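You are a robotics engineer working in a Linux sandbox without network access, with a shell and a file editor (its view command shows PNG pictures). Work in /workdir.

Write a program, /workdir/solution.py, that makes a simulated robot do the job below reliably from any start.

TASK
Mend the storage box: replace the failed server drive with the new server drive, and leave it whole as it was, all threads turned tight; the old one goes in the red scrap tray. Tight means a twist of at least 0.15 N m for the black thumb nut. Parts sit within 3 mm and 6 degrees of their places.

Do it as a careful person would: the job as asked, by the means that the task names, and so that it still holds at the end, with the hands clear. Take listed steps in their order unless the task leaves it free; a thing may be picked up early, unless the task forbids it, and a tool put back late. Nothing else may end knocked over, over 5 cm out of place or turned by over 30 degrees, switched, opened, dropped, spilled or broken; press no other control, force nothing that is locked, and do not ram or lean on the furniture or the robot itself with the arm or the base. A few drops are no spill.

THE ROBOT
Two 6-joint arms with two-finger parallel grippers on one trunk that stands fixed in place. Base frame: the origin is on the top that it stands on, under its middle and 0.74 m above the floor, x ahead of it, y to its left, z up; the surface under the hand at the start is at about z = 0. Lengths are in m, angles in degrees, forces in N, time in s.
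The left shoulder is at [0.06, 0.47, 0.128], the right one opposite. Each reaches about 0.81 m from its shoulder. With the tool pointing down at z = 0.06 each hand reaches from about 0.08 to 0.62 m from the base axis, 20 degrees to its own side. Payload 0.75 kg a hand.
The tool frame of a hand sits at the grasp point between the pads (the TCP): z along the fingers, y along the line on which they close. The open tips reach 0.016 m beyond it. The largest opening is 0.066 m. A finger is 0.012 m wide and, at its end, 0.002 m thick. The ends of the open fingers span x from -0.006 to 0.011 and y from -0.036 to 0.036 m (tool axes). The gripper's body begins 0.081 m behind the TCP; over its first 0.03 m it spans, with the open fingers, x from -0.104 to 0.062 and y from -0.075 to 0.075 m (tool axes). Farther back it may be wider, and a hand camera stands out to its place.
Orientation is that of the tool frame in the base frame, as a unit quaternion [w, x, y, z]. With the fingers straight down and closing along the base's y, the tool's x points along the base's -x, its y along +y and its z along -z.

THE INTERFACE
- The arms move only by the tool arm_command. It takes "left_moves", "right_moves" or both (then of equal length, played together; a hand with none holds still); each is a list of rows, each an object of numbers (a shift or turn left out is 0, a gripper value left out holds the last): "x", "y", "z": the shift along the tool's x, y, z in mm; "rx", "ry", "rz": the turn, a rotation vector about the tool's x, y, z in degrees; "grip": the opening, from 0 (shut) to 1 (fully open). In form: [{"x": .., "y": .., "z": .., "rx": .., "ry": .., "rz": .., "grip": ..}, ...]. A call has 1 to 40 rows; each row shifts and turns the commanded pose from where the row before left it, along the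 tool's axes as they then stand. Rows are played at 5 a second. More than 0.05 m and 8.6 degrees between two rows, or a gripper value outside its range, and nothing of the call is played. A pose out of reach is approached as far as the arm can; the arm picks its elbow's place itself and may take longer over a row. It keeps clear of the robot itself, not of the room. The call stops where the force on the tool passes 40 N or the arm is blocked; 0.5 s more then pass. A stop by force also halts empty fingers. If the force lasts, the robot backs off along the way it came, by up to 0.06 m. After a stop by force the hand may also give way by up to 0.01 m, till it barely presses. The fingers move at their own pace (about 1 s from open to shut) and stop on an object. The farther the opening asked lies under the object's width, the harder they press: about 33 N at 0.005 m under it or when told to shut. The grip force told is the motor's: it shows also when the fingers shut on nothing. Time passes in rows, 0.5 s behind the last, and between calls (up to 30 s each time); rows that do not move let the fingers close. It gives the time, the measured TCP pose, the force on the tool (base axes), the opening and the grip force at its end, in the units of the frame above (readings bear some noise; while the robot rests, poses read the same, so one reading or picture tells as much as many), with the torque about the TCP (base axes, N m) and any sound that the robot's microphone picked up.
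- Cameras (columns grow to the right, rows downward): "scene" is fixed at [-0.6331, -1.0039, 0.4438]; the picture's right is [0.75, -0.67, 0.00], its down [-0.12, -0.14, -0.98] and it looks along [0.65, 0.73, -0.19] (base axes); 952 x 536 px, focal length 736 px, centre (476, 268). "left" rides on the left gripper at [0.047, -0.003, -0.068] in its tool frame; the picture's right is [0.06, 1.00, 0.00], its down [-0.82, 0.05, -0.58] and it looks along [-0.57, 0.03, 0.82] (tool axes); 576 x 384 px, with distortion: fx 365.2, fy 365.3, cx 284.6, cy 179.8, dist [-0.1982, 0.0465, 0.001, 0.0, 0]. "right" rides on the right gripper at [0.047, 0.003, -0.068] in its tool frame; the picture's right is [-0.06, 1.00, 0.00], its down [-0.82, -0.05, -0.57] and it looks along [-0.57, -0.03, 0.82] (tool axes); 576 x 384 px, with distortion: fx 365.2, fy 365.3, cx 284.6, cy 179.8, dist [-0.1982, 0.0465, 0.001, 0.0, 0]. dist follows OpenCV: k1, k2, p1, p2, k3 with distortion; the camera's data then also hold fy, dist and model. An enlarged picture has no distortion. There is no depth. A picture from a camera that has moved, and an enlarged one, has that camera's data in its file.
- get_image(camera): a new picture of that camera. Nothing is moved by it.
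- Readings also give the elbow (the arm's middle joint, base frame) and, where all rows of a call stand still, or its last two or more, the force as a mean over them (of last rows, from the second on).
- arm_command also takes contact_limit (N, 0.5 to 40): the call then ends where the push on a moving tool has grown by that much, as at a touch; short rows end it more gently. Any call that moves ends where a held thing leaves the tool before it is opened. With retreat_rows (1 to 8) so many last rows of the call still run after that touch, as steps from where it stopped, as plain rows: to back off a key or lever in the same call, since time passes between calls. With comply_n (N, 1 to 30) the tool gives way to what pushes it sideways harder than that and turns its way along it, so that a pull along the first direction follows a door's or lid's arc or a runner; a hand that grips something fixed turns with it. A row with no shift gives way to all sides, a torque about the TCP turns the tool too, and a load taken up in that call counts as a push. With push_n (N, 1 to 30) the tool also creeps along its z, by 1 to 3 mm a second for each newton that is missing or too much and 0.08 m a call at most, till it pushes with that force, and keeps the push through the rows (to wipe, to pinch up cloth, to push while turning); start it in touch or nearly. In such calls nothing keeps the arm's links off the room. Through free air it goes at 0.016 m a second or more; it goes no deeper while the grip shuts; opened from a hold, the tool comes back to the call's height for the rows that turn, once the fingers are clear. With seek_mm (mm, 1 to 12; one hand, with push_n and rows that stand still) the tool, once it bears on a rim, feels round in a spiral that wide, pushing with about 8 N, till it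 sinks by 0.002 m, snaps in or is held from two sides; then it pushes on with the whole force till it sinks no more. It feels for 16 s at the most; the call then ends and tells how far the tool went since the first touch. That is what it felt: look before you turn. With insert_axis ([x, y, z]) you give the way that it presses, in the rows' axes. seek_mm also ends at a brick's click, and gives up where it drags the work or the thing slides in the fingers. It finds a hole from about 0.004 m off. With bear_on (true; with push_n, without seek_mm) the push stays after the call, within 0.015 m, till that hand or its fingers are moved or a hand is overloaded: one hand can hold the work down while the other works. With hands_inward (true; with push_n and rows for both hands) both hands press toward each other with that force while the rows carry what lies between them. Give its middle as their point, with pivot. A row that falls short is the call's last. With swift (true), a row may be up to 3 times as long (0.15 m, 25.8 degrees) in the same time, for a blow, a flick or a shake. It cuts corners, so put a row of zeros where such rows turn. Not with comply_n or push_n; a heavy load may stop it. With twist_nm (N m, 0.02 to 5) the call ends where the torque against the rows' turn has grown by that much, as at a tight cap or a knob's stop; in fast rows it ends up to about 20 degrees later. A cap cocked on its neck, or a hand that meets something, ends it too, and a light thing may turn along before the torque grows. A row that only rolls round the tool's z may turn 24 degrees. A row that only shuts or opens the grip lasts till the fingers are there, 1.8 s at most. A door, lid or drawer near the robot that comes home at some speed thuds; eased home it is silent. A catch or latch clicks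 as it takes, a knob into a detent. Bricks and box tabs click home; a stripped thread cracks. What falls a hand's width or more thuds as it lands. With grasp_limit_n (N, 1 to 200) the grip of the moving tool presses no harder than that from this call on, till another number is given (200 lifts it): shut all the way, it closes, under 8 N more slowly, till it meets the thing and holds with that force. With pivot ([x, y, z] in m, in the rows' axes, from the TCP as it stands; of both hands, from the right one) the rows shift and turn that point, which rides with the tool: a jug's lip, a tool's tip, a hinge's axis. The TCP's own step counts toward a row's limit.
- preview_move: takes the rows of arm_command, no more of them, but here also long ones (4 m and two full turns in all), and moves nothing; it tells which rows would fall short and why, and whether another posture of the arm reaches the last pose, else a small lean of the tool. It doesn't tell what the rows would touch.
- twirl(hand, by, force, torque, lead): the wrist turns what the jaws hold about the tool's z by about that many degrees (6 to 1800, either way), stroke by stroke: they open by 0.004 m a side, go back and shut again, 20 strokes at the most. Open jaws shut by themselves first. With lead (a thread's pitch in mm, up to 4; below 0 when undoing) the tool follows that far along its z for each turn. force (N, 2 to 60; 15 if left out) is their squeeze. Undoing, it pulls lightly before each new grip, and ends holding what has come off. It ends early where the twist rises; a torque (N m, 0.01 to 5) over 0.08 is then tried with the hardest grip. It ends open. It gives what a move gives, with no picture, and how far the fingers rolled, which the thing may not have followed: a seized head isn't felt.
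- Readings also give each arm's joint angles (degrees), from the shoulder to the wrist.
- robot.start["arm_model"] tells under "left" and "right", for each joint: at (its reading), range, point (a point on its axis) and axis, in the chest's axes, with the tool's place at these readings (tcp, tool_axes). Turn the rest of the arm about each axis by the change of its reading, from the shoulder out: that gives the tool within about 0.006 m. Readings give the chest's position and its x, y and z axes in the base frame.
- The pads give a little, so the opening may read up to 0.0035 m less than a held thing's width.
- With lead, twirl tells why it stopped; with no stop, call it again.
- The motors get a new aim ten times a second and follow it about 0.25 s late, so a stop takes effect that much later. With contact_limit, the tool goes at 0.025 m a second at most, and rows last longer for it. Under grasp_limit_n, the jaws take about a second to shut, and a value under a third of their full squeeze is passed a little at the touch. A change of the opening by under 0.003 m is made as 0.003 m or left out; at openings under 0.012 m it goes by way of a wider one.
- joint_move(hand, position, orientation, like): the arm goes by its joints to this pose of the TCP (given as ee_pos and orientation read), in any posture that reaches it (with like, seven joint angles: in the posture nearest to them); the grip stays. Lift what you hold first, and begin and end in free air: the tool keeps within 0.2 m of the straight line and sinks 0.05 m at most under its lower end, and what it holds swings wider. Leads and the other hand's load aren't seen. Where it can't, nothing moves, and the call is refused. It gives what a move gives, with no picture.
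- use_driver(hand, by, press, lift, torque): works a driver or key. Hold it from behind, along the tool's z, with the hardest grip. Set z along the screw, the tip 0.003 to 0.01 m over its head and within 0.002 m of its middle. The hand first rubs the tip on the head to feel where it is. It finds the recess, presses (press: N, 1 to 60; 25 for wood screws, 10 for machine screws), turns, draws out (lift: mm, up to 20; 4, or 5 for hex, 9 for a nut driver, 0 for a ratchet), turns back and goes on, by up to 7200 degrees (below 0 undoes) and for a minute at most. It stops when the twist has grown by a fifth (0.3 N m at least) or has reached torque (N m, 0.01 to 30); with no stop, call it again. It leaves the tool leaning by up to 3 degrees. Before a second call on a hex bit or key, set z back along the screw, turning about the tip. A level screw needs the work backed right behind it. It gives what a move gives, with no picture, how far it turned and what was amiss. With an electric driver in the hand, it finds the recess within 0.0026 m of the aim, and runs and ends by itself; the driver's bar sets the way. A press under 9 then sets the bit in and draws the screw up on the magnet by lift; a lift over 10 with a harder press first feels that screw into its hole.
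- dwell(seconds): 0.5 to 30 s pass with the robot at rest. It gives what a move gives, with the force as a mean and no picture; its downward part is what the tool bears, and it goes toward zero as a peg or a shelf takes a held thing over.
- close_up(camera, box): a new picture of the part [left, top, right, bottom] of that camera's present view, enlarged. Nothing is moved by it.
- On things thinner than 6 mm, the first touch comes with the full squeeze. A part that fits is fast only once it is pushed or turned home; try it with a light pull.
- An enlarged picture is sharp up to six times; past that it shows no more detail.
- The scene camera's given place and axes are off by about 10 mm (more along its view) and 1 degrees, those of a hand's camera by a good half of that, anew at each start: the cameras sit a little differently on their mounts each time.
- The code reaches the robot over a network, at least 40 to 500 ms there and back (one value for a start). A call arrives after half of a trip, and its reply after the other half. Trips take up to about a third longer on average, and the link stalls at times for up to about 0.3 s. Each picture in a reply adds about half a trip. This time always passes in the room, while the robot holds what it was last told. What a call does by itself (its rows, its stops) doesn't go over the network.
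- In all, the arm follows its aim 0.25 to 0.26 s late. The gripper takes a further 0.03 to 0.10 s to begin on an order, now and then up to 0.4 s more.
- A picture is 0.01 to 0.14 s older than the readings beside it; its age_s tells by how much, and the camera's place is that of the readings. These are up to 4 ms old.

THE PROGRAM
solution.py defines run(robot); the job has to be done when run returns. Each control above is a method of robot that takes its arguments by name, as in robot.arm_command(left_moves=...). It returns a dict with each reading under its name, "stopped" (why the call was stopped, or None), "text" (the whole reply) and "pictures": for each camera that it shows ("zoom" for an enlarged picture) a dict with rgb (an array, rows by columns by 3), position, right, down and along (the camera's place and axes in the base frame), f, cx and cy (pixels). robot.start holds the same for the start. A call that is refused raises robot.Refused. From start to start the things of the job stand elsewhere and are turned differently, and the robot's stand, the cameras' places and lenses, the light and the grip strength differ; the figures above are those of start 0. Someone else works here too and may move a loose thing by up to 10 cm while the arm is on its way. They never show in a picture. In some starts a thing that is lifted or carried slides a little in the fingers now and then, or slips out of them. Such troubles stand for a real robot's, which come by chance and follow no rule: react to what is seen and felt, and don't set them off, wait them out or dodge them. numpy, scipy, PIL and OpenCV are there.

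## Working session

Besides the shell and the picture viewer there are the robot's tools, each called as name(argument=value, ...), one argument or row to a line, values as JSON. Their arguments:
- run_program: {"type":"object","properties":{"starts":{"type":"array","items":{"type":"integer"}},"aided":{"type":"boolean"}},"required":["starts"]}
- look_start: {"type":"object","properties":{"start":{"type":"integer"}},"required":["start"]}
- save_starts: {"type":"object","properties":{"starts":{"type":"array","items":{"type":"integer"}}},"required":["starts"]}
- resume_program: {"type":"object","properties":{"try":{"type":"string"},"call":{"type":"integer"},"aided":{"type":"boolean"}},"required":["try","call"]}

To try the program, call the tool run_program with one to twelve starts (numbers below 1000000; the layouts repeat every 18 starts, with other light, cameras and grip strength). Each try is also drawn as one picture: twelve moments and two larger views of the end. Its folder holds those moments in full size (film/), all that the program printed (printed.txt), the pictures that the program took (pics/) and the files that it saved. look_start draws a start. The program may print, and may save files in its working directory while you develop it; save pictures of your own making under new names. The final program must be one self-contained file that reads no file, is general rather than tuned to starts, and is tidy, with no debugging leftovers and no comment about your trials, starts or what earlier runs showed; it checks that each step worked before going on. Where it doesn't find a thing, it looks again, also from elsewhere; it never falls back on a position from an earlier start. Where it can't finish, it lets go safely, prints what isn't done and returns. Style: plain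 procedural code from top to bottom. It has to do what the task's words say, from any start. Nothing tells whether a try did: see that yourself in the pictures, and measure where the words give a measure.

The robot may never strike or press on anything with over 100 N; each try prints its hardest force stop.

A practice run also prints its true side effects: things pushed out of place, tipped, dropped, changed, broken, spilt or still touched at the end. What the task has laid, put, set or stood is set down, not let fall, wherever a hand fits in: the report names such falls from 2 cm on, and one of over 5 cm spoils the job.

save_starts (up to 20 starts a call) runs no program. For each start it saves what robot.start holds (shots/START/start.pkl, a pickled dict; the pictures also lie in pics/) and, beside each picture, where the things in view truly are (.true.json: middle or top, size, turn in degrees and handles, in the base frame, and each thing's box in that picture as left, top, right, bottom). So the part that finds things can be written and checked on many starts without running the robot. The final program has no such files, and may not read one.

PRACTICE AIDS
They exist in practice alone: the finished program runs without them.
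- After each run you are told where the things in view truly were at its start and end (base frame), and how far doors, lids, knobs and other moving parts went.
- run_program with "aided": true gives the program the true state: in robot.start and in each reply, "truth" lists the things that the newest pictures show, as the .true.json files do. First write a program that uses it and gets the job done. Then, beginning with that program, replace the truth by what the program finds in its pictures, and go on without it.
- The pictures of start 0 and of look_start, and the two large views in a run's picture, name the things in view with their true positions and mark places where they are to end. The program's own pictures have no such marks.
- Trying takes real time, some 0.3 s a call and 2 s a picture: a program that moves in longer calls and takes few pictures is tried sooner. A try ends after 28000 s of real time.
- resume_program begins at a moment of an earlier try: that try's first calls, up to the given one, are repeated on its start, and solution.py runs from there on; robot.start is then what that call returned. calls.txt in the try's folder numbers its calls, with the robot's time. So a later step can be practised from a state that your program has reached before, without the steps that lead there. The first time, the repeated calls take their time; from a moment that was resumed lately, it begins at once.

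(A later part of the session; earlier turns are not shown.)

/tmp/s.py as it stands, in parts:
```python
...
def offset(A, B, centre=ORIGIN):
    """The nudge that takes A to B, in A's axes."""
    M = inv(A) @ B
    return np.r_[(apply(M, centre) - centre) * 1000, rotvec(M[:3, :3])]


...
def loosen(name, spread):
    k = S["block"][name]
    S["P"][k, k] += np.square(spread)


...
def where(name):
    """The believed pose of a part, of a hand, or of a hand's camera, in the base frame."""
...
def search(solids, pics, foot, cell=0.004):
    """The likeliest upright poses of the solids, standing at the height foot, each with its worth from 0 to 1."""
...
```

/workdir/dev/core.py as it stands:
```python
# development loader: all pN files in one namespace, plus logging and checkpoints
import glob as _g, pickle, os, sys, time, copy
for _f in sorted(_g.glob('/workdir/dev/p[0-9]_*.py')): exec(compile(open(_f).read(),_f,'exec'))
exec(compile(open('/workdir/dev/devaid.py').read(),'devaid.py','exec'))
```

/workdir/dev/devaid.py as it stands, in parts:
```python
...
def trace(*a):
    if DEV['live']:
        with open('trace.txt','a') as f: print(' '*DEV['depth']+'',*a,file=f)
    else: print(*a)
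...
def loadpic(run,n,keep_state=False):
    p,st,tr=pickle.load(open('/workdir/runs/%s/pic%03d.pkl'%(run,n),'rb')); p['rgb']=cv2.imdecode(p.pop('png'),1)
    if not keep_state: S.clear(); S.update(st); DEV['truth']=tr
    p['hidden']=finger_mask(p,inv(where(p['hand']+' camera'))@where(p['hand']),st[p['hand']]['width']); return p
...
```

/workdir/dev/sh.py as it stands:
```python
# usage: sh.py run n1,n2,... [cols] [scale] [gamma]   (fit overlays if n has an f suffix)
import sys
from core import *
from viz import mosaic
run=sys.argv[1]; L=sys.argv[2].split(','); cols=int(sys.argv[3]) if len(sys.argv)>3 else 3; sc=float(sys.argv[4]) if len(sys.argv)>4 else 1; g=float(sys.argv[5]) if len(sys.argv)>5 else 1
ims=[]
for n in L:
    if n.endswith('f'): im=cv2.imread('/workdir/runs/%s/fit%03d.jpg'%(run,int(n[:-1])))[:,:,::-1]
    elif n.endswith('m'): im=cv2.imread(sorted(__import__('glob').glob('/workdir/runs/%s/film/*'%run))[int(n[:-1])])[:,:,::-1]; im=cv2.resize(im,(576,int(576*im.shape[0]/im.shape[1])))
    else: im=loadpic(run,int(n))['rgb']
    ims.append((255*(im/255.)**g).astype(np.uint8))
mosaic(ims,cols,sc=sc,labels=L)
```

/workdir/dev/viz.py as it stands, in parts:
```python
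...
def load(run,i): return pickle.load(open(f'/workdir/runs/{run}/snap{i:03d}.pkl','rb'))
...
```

```bash
cd /workdir/runs; grep -c "head pan" 036_start*/trace.txt 033_start0/trace.txt; sed -n '/STEP 13/,/TROUBLE/p' 036_start8/trace.txt | grep -v "head pan" | cut -c1-190 | head -60; grep -A1 TROUBLE 036_start8/trace.txt | head -4 | cut -c1-400; grep -B3 -A3 "fetch hood" 036_start8/trace.txt | grep -v "head pan"| head -8 | cut -c1-200
```

```text
036_start10/trace.txt:0
036_start3/trace.txt:0
036_start6/trace.txt:0
036_start7/trace.txt:0
036_start8/trace.txt:0
036_start9/trace.txt:603
033_start0/trace.txt:0
 ==== STEP 13 putting on the hood #507 t1022
 > fetch hood . #507
  = choose_grasp hood (350 -470 -0 y90 t0) -> right (0 0 110 y180 t0) (245 -66 68 y-63 t0)  #507
  > locate hood right #507
   = travel left (260 460 320 y177 t0) -> None [-3.3  2.3 -2. ] F[-1.9 -1.  -2.6] w66.0 #508
   = travel right (275 -466 236 y180 t5) -> None [-1.1 -0.5 -2.3] F[0.9 1.8 0.2] w66.0 #509
   pic 122 r hood 0.96 n234 [-1.   0.4 -0.2 -0.1 -0.1  0.3] 
  = choose_grasp hood (350 -471 -0 y90 t0) -> right (0 0 110 y180 t0) (245 -66 68 y-63 t0)  #510
  > pick right hood (0 0 110 y180 t0) #510
   > reach_for right hood (0 0 110 y180 t0) #510
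    = travel right (350 -471 160 y-90 t0) -> None [ 0.3 -0.6 -1.9] F[ 3.3 -1.4  0.4] w45.0 #511
    pic 123 r hood 0.98 n184 [ 0.4  0.1 -0.1  0.2  0.1 -0. ] 
    = line right (350 -470 132 y-90 t0) -> None [-0.7  0.2  0.1] F[ 0.1  0.6 -1.6] w45.0 #513
    = settle right . -> 0.7131 [-0.7  0.2  0.1  0.2  0.2 -0. ] #513
    pic 124 r hood 0.96 n205 [ 0.1  0.2 -0.3  0.1  0.1  0. ] 
    = line right (350 -470 110 y-90 t0) -> None [-1.6 -0.7  0.3] F[-0.1  0.3 -2.2] w45.0 #515
    = settle right . -> 0.7844 [ 0.8  0.2  0.3  0.2 -0.3 -0.1] #516
    pic 125 r hood 0.94 n229 [ 0.3  0.2 -0.   0.1  0.1 -0.1] 
   = close_on right hood -> None F[1.8 0.5 0.2] w15.6 #518
   = line right (350 -469 125 y-89 t0) -> None [0.9 0.  0.1] F[ 1.9 -0.1 -1.4] w15.6 #519
   = line right (350 -469 150 y-89 t0) -> None [-0.5 -0.2  0.4] F[ 1.7  0.3 -2.7] w15.6 #520
    pic 126 r hood 0.92 n164 [ 0.2 -0.4  0.1  0.   0.1  0. ] 
    pic 126 r hood 0.92 n165 [ 0.2 -0.4  0.1 -0.   0.1  0. ] 
   = check_hold hood . -> None off seat [407.1 -92.4 -26.6  -0.7   0.  152.7] #521
  = line right (350 -470 301 y-90 t0) -> None [-1.7 -0.  -1.9] F[ 1.1 -0.1 -2. ] w15.6 #522
  [523 STOPPED] stopped in row 20 (right hand): the held thing left the tool; the commanded pose is now the measured one
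  [523 arm_command] stopped in row 20 (right hand): the held thing left the tool; the commanded pose is now the measured one
 TROUBLE the hood has slipped out of the fingers
 ==== STEP 13 putting on the hood #529 t1071
 > fetch hood . #529
  = choose_grasp hood (332 -171 200 y-21 t2) -> None  #529
  > locate hood None #529
   = travel right (296 -342 447 y-100 t25) -> None [ 1.3  1.2 -2.7] F[-0.9  0.6 -0.4] w66.0 #530
   pic 127 r hood 0.21 n42 [21.  13.9 -3.   4.9  0.2  9.2] REJECTED
   = travel right (216 -207 401 y-160 t25) -> None [ 0.2  1.  -1. ] F[0.8 1.8 0.1] w66.0 #532
   pic 128 r hood 0.30 n52 [13.  20.1 -9.6 -7.  18.8 -7.9] REJECTED
   > identify hood . 0 #533
    pic 127 r hood 0.17 n12 [-4.4 16.2 -0.4  0.1 -0.   9.2] REJECTED
    pic 127 r hood 0.26 n20 [11.7 -1.6 -0.5 -0.  -0.   1.6] REJECTED
    pic 128 r hood 0.36 n40 [21.6  1.7  2.7  0.  -0.3  5.1] REJECTED
    pic 127 r hood 0.36 n17 [ 5.6  0.3  0.2 -0.   0.  -6.3] REJECTED
   = travel right (260 -460 320 y-177 t0) -> None [-0.5 -0.8  1.4] F[ 0.8 -0.2  1. ] w66.0 #534
   > survey #534
   > identify hood . 0 #584
    pic 149 r hood 0.33 n48 [  9.8  39.8  -1.2   0.6  -0.2 -14.7] REJECTED
    pic 135 l hood 0.13 n6 [-8.1 -8.6  1.9 -0.2  0.  -2.3] REJECTED
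    pic 144 r hood 0.20 n29 [ -0.1  28.2   0.4   0.3   0.  -11.4] REJECTED
    pic 148 r hood 0.16 n19 [-8.7 14.1 -0.9  0.3  0.1 -3.7] REJECTED
    pic 143 r hood 0.19 n27 [  2.1  22.4   0.9   0.5   0.1 -12.9] REJECTED
    pic 145 r hood 0.42 n35 [ -2.  -29.    1.7  -0.5  -0.   -8.2] REJECTED
    pic 152 r hood 0.08 n5 [-15.2   3.   -0.8   0.1   0.3   0.3] REJECTED
    pic 141 r hood 0.27 n16 [-4.8 21.   0.1  0.3  0.  -8. ] REJECTED
    pic 138 l hood 0.11 n4 [ 0.1  5.5 -1.4  0.1  0.  -1.1] REJECTED
    pic 142 r hood 0.17 n6 [-0.1 -2.7 -0.2 -0.   0.  -1.6] REJECTED
    pic 147 r hood 0.60 n8 [-0.5 -3.9  0.2 -0.1  0.  -0.6] REJECTED
    pic 135 l hood 0.39 n38 [  0.2  19.   -2.6   0.2   0.1 -10.3] REJECTED
    pic 143 r hood 0.22 n28 [16.3 -0.   0.4 -0.1 -0.2 -3.1] REJECTED
    pic 147 r hood 0.21 n36 [-2.2 15.6 -0.1  0.2  0.2  7.5] REJECTED
    pic 128 r hood 0.36 n40 [10.5 -3.5  1.6  0.  -0.2  3.6] REJECTED
    pic 139 l hood 0.39 n33 [-4.5 -7.3 -1.5 -0.1  0.2  1.6] REJECTED
 TROUBLE the hood has slipped out of the fingers
 TRUTH trouble chassis[-3  2 -1] hood[ 35 238 205] TILT146 at [0.298, -0.407, 0.051] bridge[-2  1  0] bar[-3  2  0] tray[-4  1 -1] old drive[-2  1  0] new drive[-3  2  0] left nut[-41 402   0] at [0.393, -0.291, 0.008] right nut[-21   3   0] at [0.393, -0.291, 0.008]
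--
 TROUBLE the hood can't be found
 TRUTH step chassis[-3  2  0] hood[-3  1  0] tray[-3  1 -1] new drive[-4  2  0] left nut[-4  2  0] right nut[-2  1  0]
 CHECKPOINT call 250
 ==== STEP 4 taking off the hood #250 t495
 > fetch hood . #250
  = choose_grasp hood (245 -66 69 y-63 t0) -> right (0 0 110 y180 t0) (245 -66 69 y-63 t0)  #250
  > locate hood right #250
    = line right (370 -289 166 y-180 t2) -> None [ 1.8 -0.5 -0.4] F[2.  1.9 0.7] w39.5 #251
--
```

View /workdir/runs/036_start8/film.png

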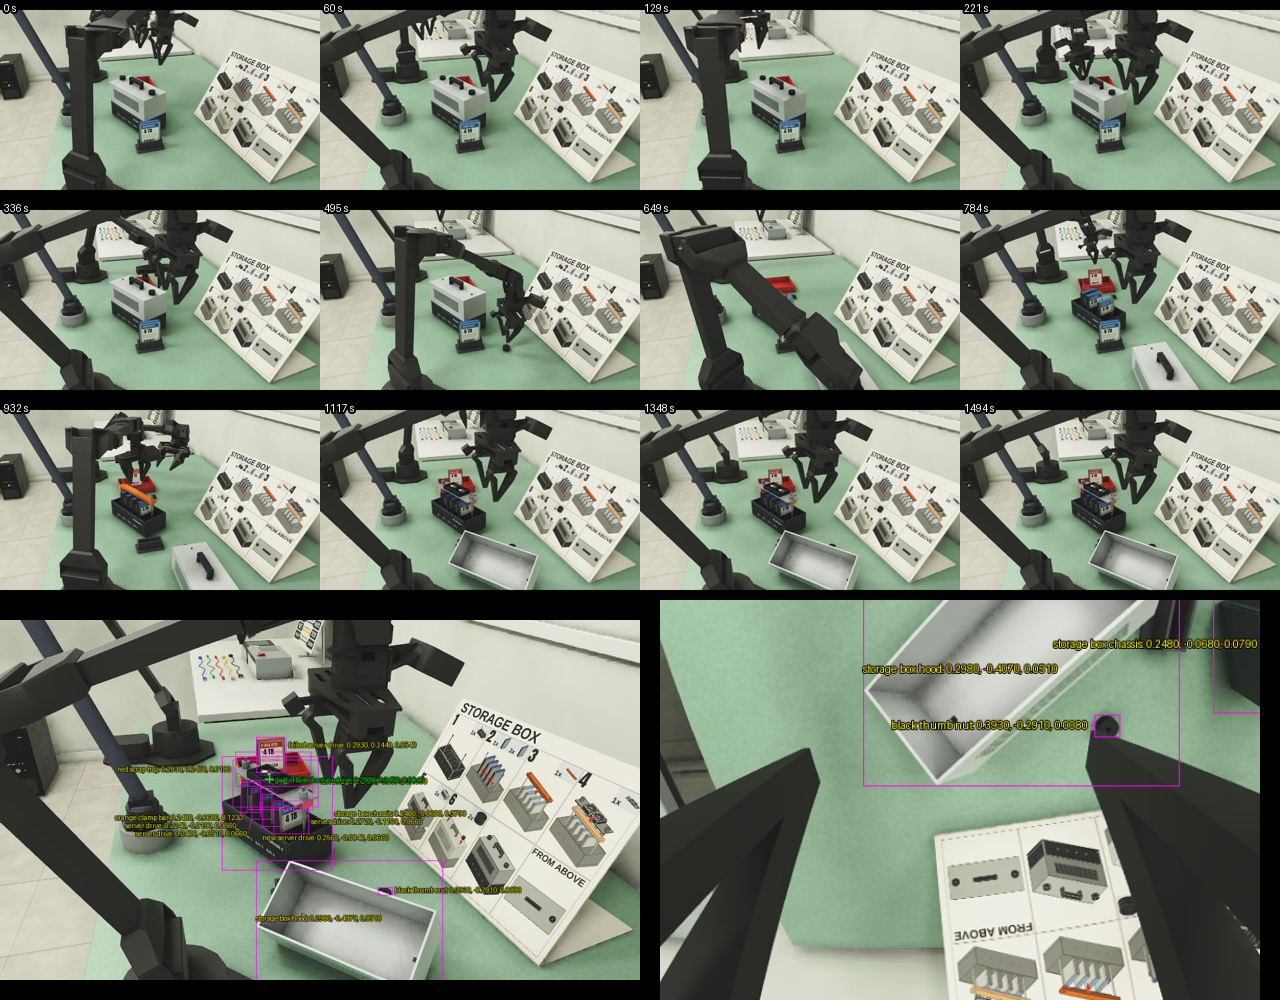

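```bash
cd /workdir; cat > dev/t_slides.py <<'E'
# in-hand pose of held parts (tool z depth and x) over the pictures of a run
import sys,glob; sys.path.insert(0,'/workdir/dev')
from core import *
for run in sys.argv[1:]:
    last={}; out=[]
    for f in sorted(glob.glob('/workdir/runs/%s/pic*.pkl'%run)):
        try: p,st,tr=pickle.load(open(f,'rb'))
        except Exception: continue
        S.clear(); S.update(st)
        held={n:pt['owner'] for n,pt in S['parts'].items() if pt['owner'] in SIDE}
        for n in list(last):
            if n not in held:
                seq=last.pop(n); T0=seq[0][1]
                d=np.array([offset(T0,T,np.array([0,0,GRIP[n]['height']])) for _,T in seq])
                if np.abs(d[:,:3]).max()>1.6 or np.abs(d[:,3:]).max()>4: out.append('%s pics %d-%d: '%(n,seq[0][0],seq[-1][0])+' '.join(str(np.round(x).astype(int)) for x,y in zip(d[1:],d) if np.abs(x-y).max()>1.2))
                else: out.append('.')
        for n,h in held.items(): last.setdefault(n,[]).append((p['n'],inv(where(h))@where(n)))
    print(run,''.join(o if o=='.' else '\n   '+o[:260]+' ' for o in out))
E
python3 dev/t_slides.py 033_start0 033_start1 033_start4 033_start5 033_start7 036_start3 036_start6 036_start7 036_start8 036_start9 036_start10
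```

```text
033_start0 .......
   bar pics 96-102: [2 0 0 0 1 0] 
   bridge pics 109-115: [ 0  1 -6  0  1  0] 
   hood pics 122-128: [ 0  0 -6  0  0  0] ..
033_start1 .........
   bridge pics 116-122: [ 0  0 -3  0  1  0] ...
033_start4 ............
033_start5 .........
   bridge pics 109-112: [ 0 -1 -5  0  2  0] 
   hood pics 118-124: [  2   0 -13   0  -2   0] ..
033_start7 ......
036_start3 ........
   bridge pics 112-118: [0 2 0 0 0 0] 
   hood pics 125-131: [ 1  1 -4  0  0  0] ..
036_start6 ..
   hood pics 51-52: [2 0 0 0 0 0] ......
   hood pics 124-142: [2 1 0 0 0 0] [ 1  1  0  0 -3  0] [ 1  1  0  0 -4  0] [ 1  1  0  0 -6  0] 
   hood pics 149-176: [2 0 0 0 0 0] 
   hood pics 182-209: [2 0 0 0 0 0] 
   hood pics 215-225: [2 0 0 0 0 0] 
036_start7 ............
036_start8 ..
   hood pics 51-52: [2 0 0 0 1 0] ......
   bridge pics 113-119: [ 0  0 -3  0  1  0] .
036_start9 .....
   old drive pics 77-78: [ 0  0 -7 -1  0  0] ...
   bar pics 115-121: [ 0 -1 -5  0 -1  0] .
   hood pics 141-147: [ 0  0 -3  0  0  0] ..
036_start10 ............
```

```bash
cd /workdir/runs; sed -n '/STEP 13/,/TROUBLE/p' 036_start6/trace.txt | cut -c1-170 | head -75;  grep "TRUTH" 036_start6/trace.txt | tail -7 | cut -c1-200
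```

```text
 ==== STEP 13 putting on the hood #486 t1067
 > fetch hood . #486
  = choose_grasp hood (389 210 -0 y-60 t0) -> left (0 0 110 y180 t10) (149 -9 68 y-73 t0)  #486
  > locate hood left #486
    = line right (105 -240 326 y-100 t40) -> None [ 0.1  0.4 -1.1] F[-0.6  1.9 -0.5] w66.0 #487
    = line right (260 -460 320 y-177 t0) -> None [ 0.7 -0.1 -0.7] F[ 0.8 -0.8  1. ] w66.0 #489
   = travel right (260 -460 320 y-177 t0) -> None [ 0.7 -0.1 -0.7] F[ 0.8 -0.8  1. ] w66.0 #489
   = travel left (369 186 322 y-140 t15) -> None [ 0.8  3.5 -0.7] F[-5.2  3.4 -3.9] w66.0 #490
   pic 120 l hood 0.97 n190 [-2.7  1.7 -0.3  0.1  0.1  0.3] 
  = choose_grasp hood (389 212 -0 y-60 t0) -> left (0 0 110 y180 t10) (149 -9 68 y-73 t0)  #491
  > pick left hood (0 0 110 y180 t10) #491
   > reach_for left hood (0 0 110 y180 t10) #491
    = travel left (389 212 160 y120 t10) -> None [-0.7  0.6  0.5] F[-1.6  1.4 -1.4] w45.0 #492
    pic 121 l hood 0.98 n156 [ 0.1 -1.3 -0.8  0.1  0.3 -0.2] 
    = line left (389 211 132 y120 t10) -> None [ 0.8 -2.  -2.9] F[-0.8  0.9 -0.3] w45.0 #494
    = settle left . -> 0.4911 [ 0.5 -0.3  0.2  0.  -0.1  0.3] #495
    pic 122 l hood 0.98 n190 [ 0.8  0.1 -0.2  0.1  0.1 -0. ] 
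    = line left (389 210 110 y120 t10) -> None [-0.7  1.2  0.1] F[-1.6  0.6 -0.7] w45.0 #497
    = settle left . -> 0.8633 [ 0.8 -0.3  0.6 -0.3 -0.6 -0. ] #498
    pic 123 l hood 0.94 n208 [-0.5 -0.4  0.2  0.  -0.1 -0.1] 
   = close_on left hood -> None F[ 2.3 -1.1  0.1] w15.5 #500
   = line left (390 210 125 y120 t10) -> None [-2.   1.1 -5. ] F[-0.5 -0.2 -3.7] w15.5 #501
   = line left (390 210 150 y120 t10) -> None [ 0.4  0.9 -1.7] F[ 0.4 -0.2 -2.9] w15.5 #502
    pic 124 l hood 0.95 n135 [ 2.   0.7 -0.   0.1  0.2  0.1] 
    pic 124 l hood 0.95 n134 [ 2.3  0.7 -0.1  0.1  0.2  0.1] 
   = check_hold hood . -> None off seat [-142.6  294.3  -30.3    0.3    0.7   13.7] #503
  = line left (390 210 299 y120 t10) -> None [-0.9  0.3 -1. ] F[-1.7  1.  -5. ] w15.5 #504
  = line left (149 -9 279 y107 t11) -> None [ 0.8 -0.9 -3.7] F[-0.1 -1.8 -2.9] w15.5 #506
 = travel left (149 -9 279 y107 t11) -> None [ 0.8 -0.9 -3.7] F[-0.1 -1.8 -2.9] w15.5 #506
 > watch left hood #506
   = line right (260 -460 326 y-177 t0) -> None [ 0.7  0.1 -1.3] F[-1.  -0.4 -1.6] w66.0 #507
   = line right (112 -193 186 y-100 t55) -> None [0.3 0.4 0.9] F[-1.4  0.8 -0.3] w66.0 #509
  = travel right (112 -193 186 y-100 t55) -> None [0.3 0.4 0.9] F[-1.4  0.8 -0.3] w66.0 #509
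  pic 125 l hood 0.95 n133 [ 0.3  0.1 -0.1  0.1  0.1  0. ] 
  pic 126 r hood 0.83 n91 [-1.5 -0.7  1.5  0.1 -0.4 -0.2] 
  pic 125 l hood 0.95 n134 [ 0.4  0.1 -0.1  0.1  0.1  0. ] 
  pic 126 r hood 0.83 n91 [-1.7 -0.8  1.5  0.1 -0.4 -0.2] 
  pic 126 r chassis 0.60 n362 [ 0.9  0.  -0.4  0.1  0.1  0.1] 
 = check_hold hood . -> None off seat [-0.6  0.2 97.6 -0.   0.  -0.2] #511
 = settle left . -> 0.4736 [ 0.   0.6 -2.4  0.   0.  -0.2] #511
 = line left (149 -10 192 y107 t10) -> None [ 0.3  0.1 -0.6] F[ 0.4 -1.1 -1.8] w15.5 #512
  pic 127 l hood 0.94 n134 [ 0.7  0.1 -0.2  0.   0.2  0.1] 
  pic 128 r hood 0.87 n116 [-0.5  0.3  0.1  0.2 -0.3 -0.1] 
  pic 127 l hood 0.94 n133 [ 0.9  0.1 -0.2  0.   0.3  0.1] 
  pic 128 r hood 0.87 n116 [-0.8  0.2  0.2  0.2 -0.3 -0.1] 
  pic 128 r chassis 0.84 n13 [ 0.1 -0.2 -0.1  0.  -0.   0. ] 
 = check_hold hood . -> None off seat [-0.2  0.7 12.5  0.1  0.1  0. ] #514
 = settle left . -> 0.987 [ 0.5  0.2  1.5  0.1 -0.   0. ] #514
 = feel_about left (149 -10 187 y107 t11) -> None [ 0.2 -0.7 -2.1  0.1  0.2  0.2] F[ 0.9 -2.7 -1.1] w15.5 #515
 = line left (149 -10 184 y107 t11) -> None [ 0.2 -0.8  0.6] F[ 0.4 -1.3 -1.8] w15.5 #516
  pic 129 l hood 0.96 n139 [ 0.6  0.1  0.9  0.1 -2.4  0.2] 
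  pic 130 r hood 0.87 n111 [-0.3 -0.1  0.4  0.1 -0.3  0.1] 
  pic 129 l hood 0.96 n139 [ 0.5  0.1  0.9  0.1 -2.4  0.2] 
  pic 130 r hood 0.87 n111 [-0.4 -0.1  0.4  0.1 -0.2 -0. ] 
  pic 130 r chassis 0.98 n23 [-0.1 -0.1  0.1  0.   0.   0. ] 
 = check_hold hood . -> None off seat [ 5.7 -0.3  6.1 -0.1 -2.6  0.2] #518
 = line left (149 -10 192 y107 t8) -> None [-0.8  0.4  0.7] F[-0.7  3.5 -4.6] w15.5 #519
  pic 131 l hood 0.96 n138 [ 0.2  0.  -0.1  0.   0.1  0.1] 
  pic 132 r hood 0.88 n119 [-0.2  0.1  0.5  0.1 -0.2  0. ] 
  pic 131 l hood 0.96 n138 [ 0.3  0.  -0.1  0.   0.1  0.1] 
  pic 132 r hood 0.89 n120 [-0.3  0.1  0.5  0.1 -0.3 -0. ] 
  pic 132 r chassis 0.90 n14 [ 0.1 -0.2 -0.   0.  -0.   0. ] 
 = check_hold hood . -> None off seat [-0.9 -0.5 14.1 -0.   0.1  0.2] #521
 = settle left . -> 0.5866 [-0.5 -0.2 -0.6  0.2  0.1  0.1] #523
 = feel_about left (149 -10 187 y107 t8) -> None [-0.7 -1.5 -3.8  0.1  0.1 -0.1] F[-0.5 -0.9 -6.4] w15.5 #524
 = line left (149 -10 184 y107 t8) -> None [-0.6 -1.4 -1.2] F[-0.6 -0.6 -2.5] w15.5 #525
  pic 133 l hood 0.95 n139 [ 0.3  0.   0.5  0.1 -1.5 -0. ] 
  pic 134 r hood 0.88 n111 [-0.3 -0.2  0.4 -0.  -0.2 -0. ] 
  pic 133 l hood 0.94 n137 [ 0.3 -0.   0.5  0.1 -1.5 -0. ] 
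  pic 134 r hood 0.88 n111 [-0.4 -0.2  0.4 -0.  -0.2 -0. ] 
  pic 134 r chassis 0.85 n21 [-0.2  0.2  0.1  0.   0.   0.1] 
 = check_hold hood . -> None off seat [ 4.2 -1.4  4.1 -0.1 -1.6 -0.2] #527
 = line left (149 -10 192 y107 t6) -> None [-0.3 -0.6 -0.5] F[-0.5 -1.4 -1.7] w15.5 #528
  pic 135 l hood 0.96 n139 [ 0.2  0.  -0.1  0.   0.   0. ] 
  pic 136 r hood 0.88 n117 [-0.3 -0.3  0.2  0.  -0.1 -0.1] 
 TRUTH step chassis[2 0 0] hood[ 2 -1  0] bar[-1  1  0] tray[-1  0 -1] old drive[-1  0  0] new drive[2 0 0] left nut[-18 179   0] at [0.308, -0.029, 0.008] right nut[3 0 0]
 TRUTH step chassis[2 1 0] hood[1 0 0] bar[1 2 1] tray[-1  0 -1] old drive[-1  0  0] new drive[2 1 0] left nut[0 1 0] right nut[3 0 0]
 TRUTH step chassis[3 2 0] hood[1 0 0] bridge[2 3 0] bar[2 3 0] tray[-1  0 -1] old drive[-1  0  0] new drive[3 2 0] left nut[0 1 0] right nut[3 0 0]
 TRUTH trouble chassis[2 3 0] hood[ 2 -2  0] tray[-2  1 -1] old drive[-1  1  0] left nut[-18 179   0] at [0.308, -0.029, 0.008] right nut[2 0 0]
 TRUTH trouble chassis[2 3 0] hood[ 2 -2  1] bridge[2 2 0] bar[1 2 0] tray[-2  1 -1] old drive[-1  1  0] new drive[2 3 0] left nut[-18 179   0] at [0.308, -0.029, 0.008] right nut[2 0 0]
 TRUTH trouble chassis[2 2 0] hood[ 2 -2  1] bridge[2 0 0] bar[1 0 0] tray[-2  1 -1] old drive[-1  1  0] new drive[2 1 0] left nut[-18 179   0] at [0.308, -0.029, 0.008] right nut[2 0 0]
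 TRUTH trouble chassis[2 3 0] hood[ 2 -2  1] tray[-2  1 -1] old drive[-1  1 -1] left nut[-18 179   0] at [0.308, -0.029, 0.008] right nut[2 0 0]
```

```bash
cd /workdir/runs; for r in 033_start0 033_start1 033_start5 036_start3 036_start8 036_start9; do echo == $r; awk '/==== STEP/{st=$0} /> pick/{pk=$0; n=0} /check_hold/{n++} / pic .*(bridge|hood|bar|drive|nut)/{ s=$0; gsub(/.*\[/,"",s); split(s,a," "); if ((a[3]+0<-2.4) && pk!="" && $0!~/REJ/ && n<9 && last!=$2) {print st, "| checks since pick", n, "|", $0; last=$2}}' $r/trace.txt | cut -c1-170; done
```

```text
== 033_start0
 ==== STEP 9 scrapping the failed drive #342 t772 | checks since pick 1 |    pic 79 l old drive 0.89 n283 [ 0.   0.4 -3.9  1.5  0.   0.1] 
 ==== STEP 12 putting on the fan bridge #446 t1000 | checks since pick 1 |   pic 110 l bridge 0.86 n217 [ 0.1  0.  -6.7 -0.   1.3 -0. ] 
 ==== STEP 13 putting on the hood #487 t1089 | checks since pick 1 |   pic 123 l hood 0.90 n130 [ 0.2 -0.  -6.1 -0.2 -0.2 -0.1] 
== 033_start1
 ==== STEP 4 taking off the hood #261 t539 | checks since pick 1 |    pic 52 r hood 0.97 n140 [-0.1 -0.1 -4.2 -0.   0.2 -0.1] 
 ==== STEP 10 fitting the new drive #422 t914 | checks since pick 2 |    pic 87 r new drive 0.97 n313 [-0.7 -0.5 -2.6 -0.1  0.6 -0.1] 
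 ==== STEP 12 putting on the fan bridge #501 t1083 | checks since pick 1 |   pic 117 r bridge 0.82 n204 [-0.  -0.1 -3.6 -0.1  0.7 -0.2] 
== 033_start5
 ==== STEP 12 putting on the fan bridge #457 t1063 | checks since pick 1 |   pic 110 l bridge 0.86 n197 [-0.5 -0.1 -6.  -0.2  1.5  0.3] 
 ==== STEP 12 putting on the fan bridge #457 t1063 | checks since pick 3 |   pic 112 l bridge 0.88 n187 [-0.1  0.  -4.7 -0.   0.7 -0. ] 
 ==== STEP 13 putting on the hood #493 t1139 | checks since pick 1 |   pic 119 r hood 0.96 n130 [  2.1   0.  -13.5  -0.   -2.3  -0. ] 
== 036_start3
 ==== STEP 4 taking off the hood #229 t468 | checks since pick 2 |   pic 53 l hood 0.98 n165 [-1.2  0.2 -2.6 -0.3  0.5 -0.2] 
 ==== STEP 6 taking off the fan bridge #253 t514 | checks since pick 1 |    pic 60 l bridge 0.90 n239 [ 0.  -0.  -7.7 -0.   1.1 -0. ] 
 ==== STEP 13 putting on the hood #473 t1001 | checks since pick 1 |   pic 126 l hood 0.97 n147 [-0.1  0.1 -4.1  0.1  0.2 -0. ] 
== 036_start8
 ==== STEP 7 taking off the clamp bar #299 t594 | checks since pick 1 |    pic 66 r bar 1.00 n119 [-0.4  0.1 -2.9  0.   0.3  0.1] 
 ==== STEP 12 putting on the fan bridge #465 t931 | checks since pick 1 |   pic 114 r bridge 0.86 n214 [-0.2 -0.  -3.8  0.   0.7  0.1] 
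== 036_start9
 ==== STEP 9 scrapping the failed drive #330 t693 | checks since pick 0 |     pic 77 r old drive 0.63 n192 [-0.5 -0.2 -3.8 -1.1 -0.1  0.9] 
 ==== STEP 9 scrapping the failed drive #330 t693 | checks since pick 1 |    pic 86 l old drive 0.86 n255 [ 0.1  0.3 -2.5  1.8 -0.   0. ] 
 ==== STEP 10 fitting the new drive #390 t830 | checks since pick 3 |     pic 97 r new drive 0.96 n322 [-0.1 -0.1 -3.1  1.8  0.1 -0. ] 
 ==== STEP 11 putting on the clamp bar #472 t1005 | checks since pick 1 |   pic 116 r bar 1.00 n118 [-0.2 -0.3 -5.9 -0.1 -1.8  0.1] 
 ==== STEP 13 putting on the hood #552 t1164 | checks since pick 1 |   pic 142 r hood 0.97 n143 [ 0.1  0.  -3.5 -0.1 -0.1 -0. ] 
```

```bash
cd /workdir/dev; python3 sh.py 036_start6 125f,126f,127f,128f,141f,142f 2 1.2; grep -n "chassis" ../runs/036_start6/trace.txt | grep "pic 1[0-4]" | cut -c1-110 | head -40
```

```text
13:  pic 14 l chassis 0.84 n268 [-4.1  0.6 -0.9 -1.7 -0.5  0.5] 
17:  pic 12 l chassis 0.84 n138 [ 2.8 -3.1  0.8 -0.2  0.2  0. ] 
21:  pic 13 l chassis 0.97 n114 [ 0.7 -2.7  0.9 -0.4 -0.1 -0. ] 
25:  pic 11 l chassis 0.79 n77 [-1.9  2.3 -4.4  0.3  0.5  0.1] 
523:  pic 100 r chassis 0.74 n496 [-1.2  0.5  0.2 -0.   0.1  0.1] 
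530:  pic 101 l chassis 0.94 n113 [0.1 0.2 0.2 0.  0.1 0. ] 
531:  pic 102 r chassis 0.73 n499 [-0.8  0.2  0.   0.   0.1  0. ] 
540:  pic 103 l chassis 0.93 n111 [ 0.4 -0.5  0.3 -0.   0.1 -0. ] 
541:  pic 104 r chassis 0.73 n483 [-0.7  0.2 -0.1 -0.   0.   0. ] 
547:  pic 105 l chassis 0.92 n527 [-1.3  0.3 -0.1  0.   0.4 -0. ] 
549:  pic 106 r chassis 0.62 n317 [-0.1  0.2 -0.4 -0.   0.1  0.1] REJECTED
590:  pic 113 r chassis 0.70 n296 [-0.6 -0.7 -0.3 -0.1  0.1 -0.1] 
598:  pic 115 r chassis 0.70 n281 [-0.1  0.2 -0.1  0.   0.1 -0. ] 
607:  pic 117 r chassis 0.70 n273 [-0.5  0.3  0.2  0.   0.1  0. ] 
615:  pic 118 l chassis 0.80 n235 [ 0.2 -0.5 -0.1 -0.8 -0.  -0. ] 
617:  pic 119 r chassis 0.69 n312 [-0.5 -0.7  0.1  0.1  0.1  0. ] 
658:  pic 126 r chassis 0.60 n362 [ 0.9  0.  -0.4  0.1  0.1  0.1] 
666:  pic 128 r chassis 0.84 n13 [ 0.1 -0.2 -0.1  0.  -0.   0. ] 
675:  pic 130 r chassis 0.98 n23 [-0.1 -0.1  0.1  0.   0.   0. ] 
682:  pic 132 r chassis 0.90 n14 [ 0.1 -0.2 -0.   0.  -0.   0. ] 
691:  pic 134 r chassis 0.85 n21 [-0.2  0.2  0.1  0.   0.   0.1] 
698:  pic 136 r chassis 0.90 n13 [ 0.  -0.1 -0.   0.  -0.   0. ] 
707:  pic 138 r chassis 0.98 n23 [-0.2  0.   0.1  0.   0.  -0. ] 
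714:  pic 140 r chassis 0.87 n12 [ 0.  -0.1 -0.   0.  -0.   0. ] 
723:  pic 141 l chassis 0.62 n4 [ 0.2 -0.6  0.   0.  -0.  -0.1] 
724:  pic 142 r chassis 0.94 n24 [-0.3  0.2  0.1  0.  -0.   0. ] 
730:  pic 143 l chassis 0.95 n168 [-2.2  0.5 -0.7  0.2  0.1 -0.2] 
732:  pic 144 r chassis 0.76 n139 [ 0.7 -0.1 -0.5  0.   0.2 -0. ] 
746:   pic 145 l chassis 0.84 n244 [-1.1  0.1  0.2 -0.1 -0.2  0.2] 
751:    pic 146 l chassis 0.96 n164 [ 0.4 -0.7  0.1  0.2  0.  -0.2] 
755:    pic 147 l chassis 0.95 n192 [ 0.3 -0.  -0.1  0.2  0.   0. ] 
```

View /workdir/pics/a.png

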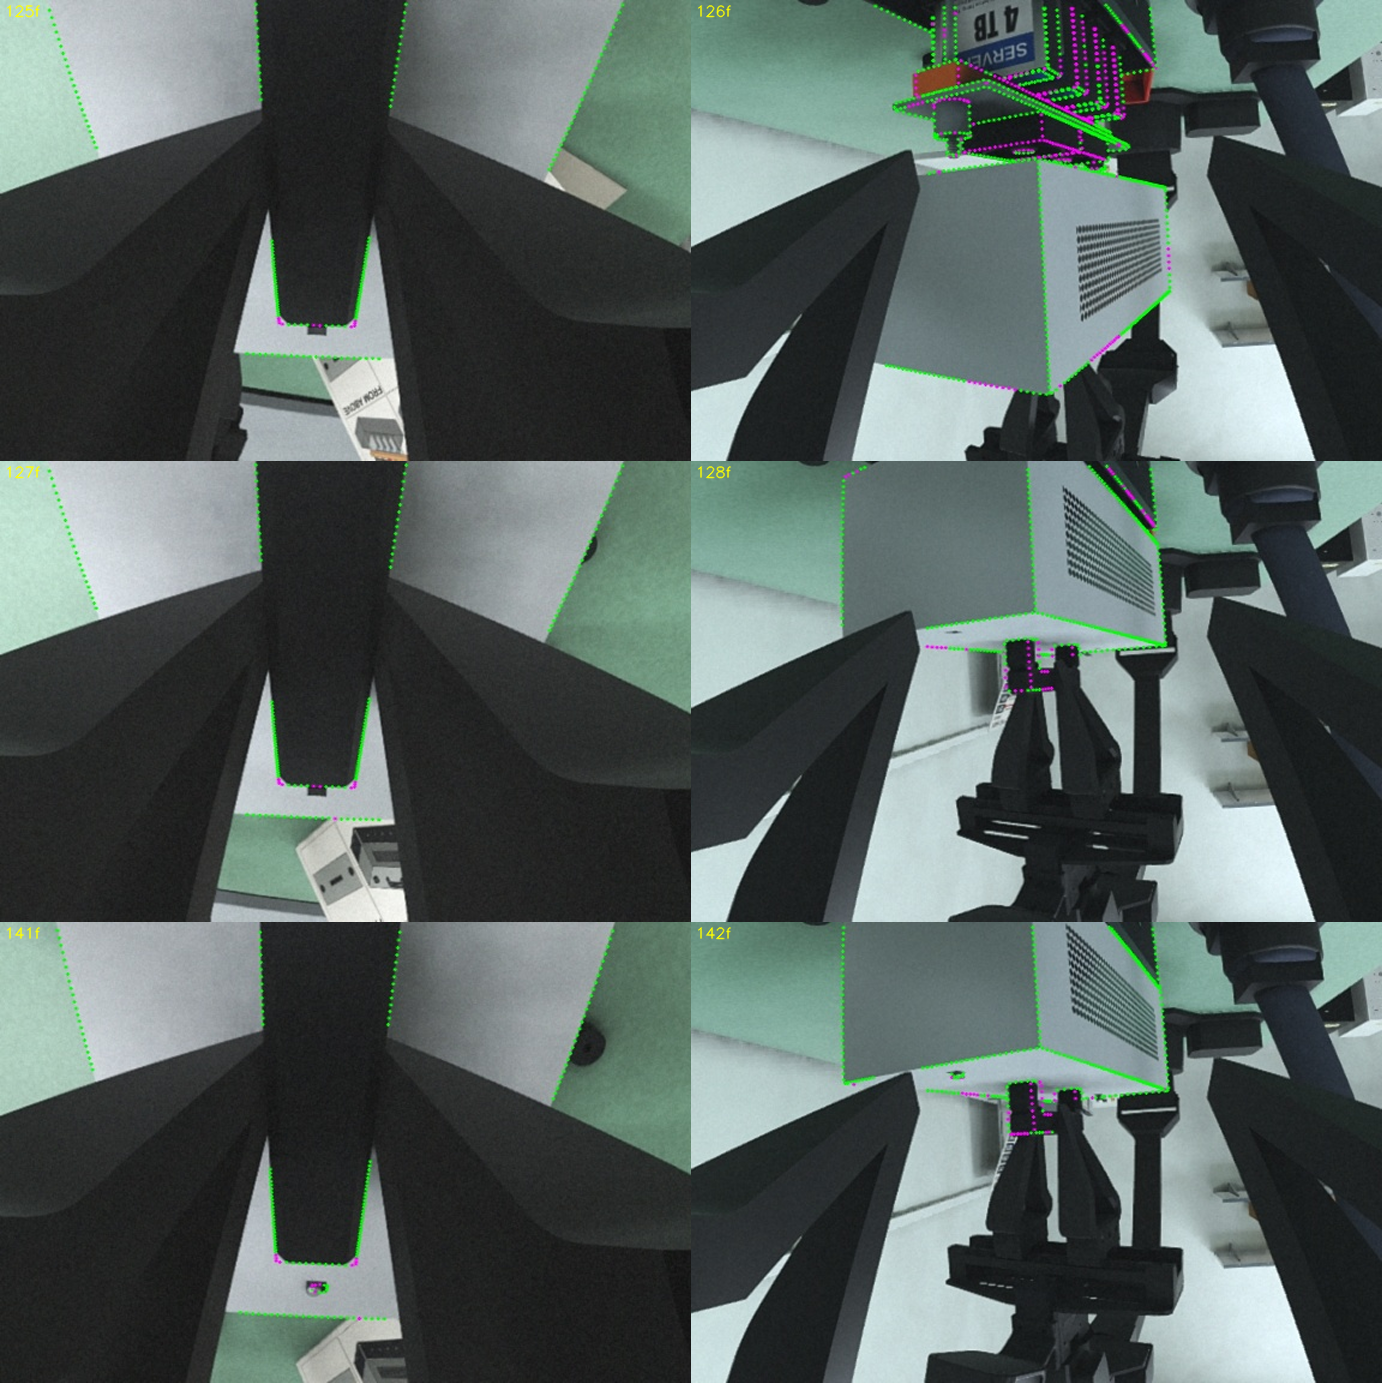

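```bash
cd /workdir/dev; cat > t_hb.py <<'E'
import sys,glob,re; sys.path.insert(0,'/workdir/dev')
from core import *
import core
_out=outline
def variant(skip):
    def f(solids,eye,focal):
        return _out([s for s in solids if not(skip and s[2]=='dark' and s[0]=='box' and abs(s[1][4]-s[1][1])<0.017 and s[1][5]-s[1][2]<0.02)] or solids,eye,focal)
    return f
core.trace=lambda *a:None
for run in sys.argv[1:]:
    L=open('/workdir/runs/%s/trace.txt'%run).read().split('\n')
    for i,l in enumerate(L):
        if 'close_on' in l and 'hood' in l:
            a=[int(m.group(1)) for x in L[i-8:i] for m in [re.search(r'pic (\d+) . hood',x)] if m][-1]
            row=[]
            for skip in (0,1):
                core.outline=variant(skip)
                r=[]
                try:
                  for n in (a-1,a,a+1):
                    pic=loadpic(run,n); loosen('hood',[2,2,2,.3,.3,1]); T=where('hood'); f=see(pic,'hood',0.3)
                    r.append('%s%.2f'%(offset(T,where('hood'),np.array([0,0,.083]))[[0,1,2,4]],f['score']) if f else 'none')
                except Exception as e: r.append(str(e)[:30])
                row.append(' '.join(r))
            print(run[4:],a,' || '.join(row))
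E
python3 t_hb.py 036_start6 036_start8 036_start3 036_start7 036_start10 033_start0 2>&1 | cut -c1-230
```

```text
start6 50 [ 0.3 -0.  -0.1  0.2]0.97 [-1.1 -0.3 -0.2 -0.1]0.92 [ 2.   0.4 -0.   0.3]0.95 || [-0.9  0.  -0.2 -0.1]0.98 [-1.2 -0.2 -0.3 -0.2]0.98 [ 0.1  0.4  0.  -0.1]0.94
start6 123 [ 0.8  0.  -0.1  0.1]0.98 [-0.8 -0.4  0.1 -0.2]0.93 [2.2 0.7 0.  0.2]0.95 || [-0.1  0.1 -0.1 -0.1]1.00 [-0.8 -0.4  0.1 -0.2]1.00 [ 0.2  0.7  0.1 -0.2]1.00
start6 148 [ 0.3  0.2 -0.1  0. ]0.96 [ 0.  0. -0. -0.]0.93 [ 1.7  0.2 -0.   0.3]0.95 || [-0.6  0.2 -0.1 -0.2]0.98 [-1.3  0.1 -0.  -0.2]0.99 [-0.3  0.2  0.  -0.1]1.00
start6 181 [ 0.5 -0.1 -0.   0.1]0.98 [ 0.6  0.2 -0.3  0.1]0.95 [ 1.8 -0.3 -0.   0.4]0.96 || [-0.5 -0.1 -0.1 -0.1]1.00 [-1.1  0.2 -0.3 -0.2]1.00 [-0.2 -0.3  0.  -0.1]1.00
start6 214 [ 0.3 -0.2 -0.1  0.1]0.98 [-0.8  0.1 -0.1 -0.2]0.93 [ 2.   0.4 -0.1  0.2]0.95 || [-0.6 -0.2 -0.1 -0.1]1.00 [-0.8  0.1 -0.1 -0.2]1.00 [ 0.1  0.5  0.  -0.2]1.00
start8 50 [ 0.  -0.1 -0.   0. ]0.95 [2.6 0.3 0.  0.5]0.93 [ 2.3 -0.3 -0.   0.6]0.91 || [ 0.3 -0.1 -0.1  0.1]1.00 [0.6 0.2 0.1 0.1]1.00 [ 0.2 -0.2  0.1  0.1]1.00
start8 125 [ 0.2  0.1 -0.2  0.1]0.96 [ 0.4  0.2 -0.   0.1]0.93 [ 0.2 -0.4  0.1  0.1]0.91 || [-0.6  0.1 -0.2 -0. ]1.00 [-0.4  0.2  0.  -0.1]1.00 [-0.7 -0.4  0.1 -0.1]1.00
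start3 50 [-0.3 -0.2 -0.1  0. ]0.98 [ 0.6  0.5 -0.1  0.1]0.98 [ 0.6  0.1 -0.2  0.2]0.97 || [-0.9 -0.3 -0.1 -0.1]1.00 [-0.6  0.5 -0.  -0.2]1.00 [-0.3  0.  -0.1 -0.1]1.00
start3 124 [ 0.4  0.2 -0.3  0.2]0.98 [ 0.6 -0.3 -0.3  0.2]0.98 [ 1.   0.6 -0.   0.2]0.97 || [-0.3  0.2 -0.3  0. ]1.00 [-0.6 -0.3 -0.2 -0. ]1.00 [-0.2  0.6  0.1 -0.1]1.00
start7 50 [ 1.3 -0.2 -0.1  0.2]0.95 [0.3 0.2 0.1 0.1]0.90 [ 0.5 -0.1 -0.  -0.2]0.88 || [-0.1 -0.1 -0.  -0. ]0.98 [-0.6  0.2  0.1 -0.1]1.00 [-0.3 -0.2 -0.  -0.3]0.97
start7 119 [ 0.8  0.1 -0.2  0.2]0.96 [-0.2 -0.   0.2  0. ]0.90 [ 0.1 -0.3 -0.1 -0. ]0.84 || [-0.4  0.  -0.2 -0. ]1.00 [-0.7 -0.   0.2 -0. ]1.00 [-0.3 -0.3 -0.  -0.1]1.00
start10 50 [-0.4 -0.1  0.  -0.1]0.98 [-0.9  0.1 -0.3 -0.1]0.96 [-1.4 -0.3 -0.1 -0.2]0.94 || [ 0.8 -0.2  0.   0.1]1.00 [ 0.7  0.1 -0.2  0.1]1.00 [ 0.  -0.3 -0.   0.1]1.00
start10 119 [-0.2 -0.  -0.2 -0.1]0.98 [-0.4  0.4 -0.  -0.2]0.95 [-0.5 -0.8  0.1 -0.1]0.84 || [ 0.6  0.  -0.2  0.1]1.00 [1.1 0.5 0.  0.1]1.00 [ 0.9 -0.9  0.1  0.1]0.86
start0 50 [ 0.9 -0.4  0.1  0.1]0.98 [ 1.   0.1 -0.2  0.2]0.94 [ 0.9 -0.7 -0.1  0.2]0.93 || [ 0.3 -0.4  0.1 -0.1]1.00 [-0.7  0.2 -0.1 -0.1]0.99 [-0.4 -0.7 -0.  -0.1]0.96
start0 121 [ 0.5 -0.3 -0.   0.1]0.98 [ 1.   0.6 -0.2  0.1]0.95 [ 0.4 -0.  -0.   0.3]0.93 || [-0.3 -0.1  0.1 -0. ]1.00 [-0.5  0.7 -0.1 -0.1]1.00 [-0.8 -0.   0.   0.1]1.00
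```

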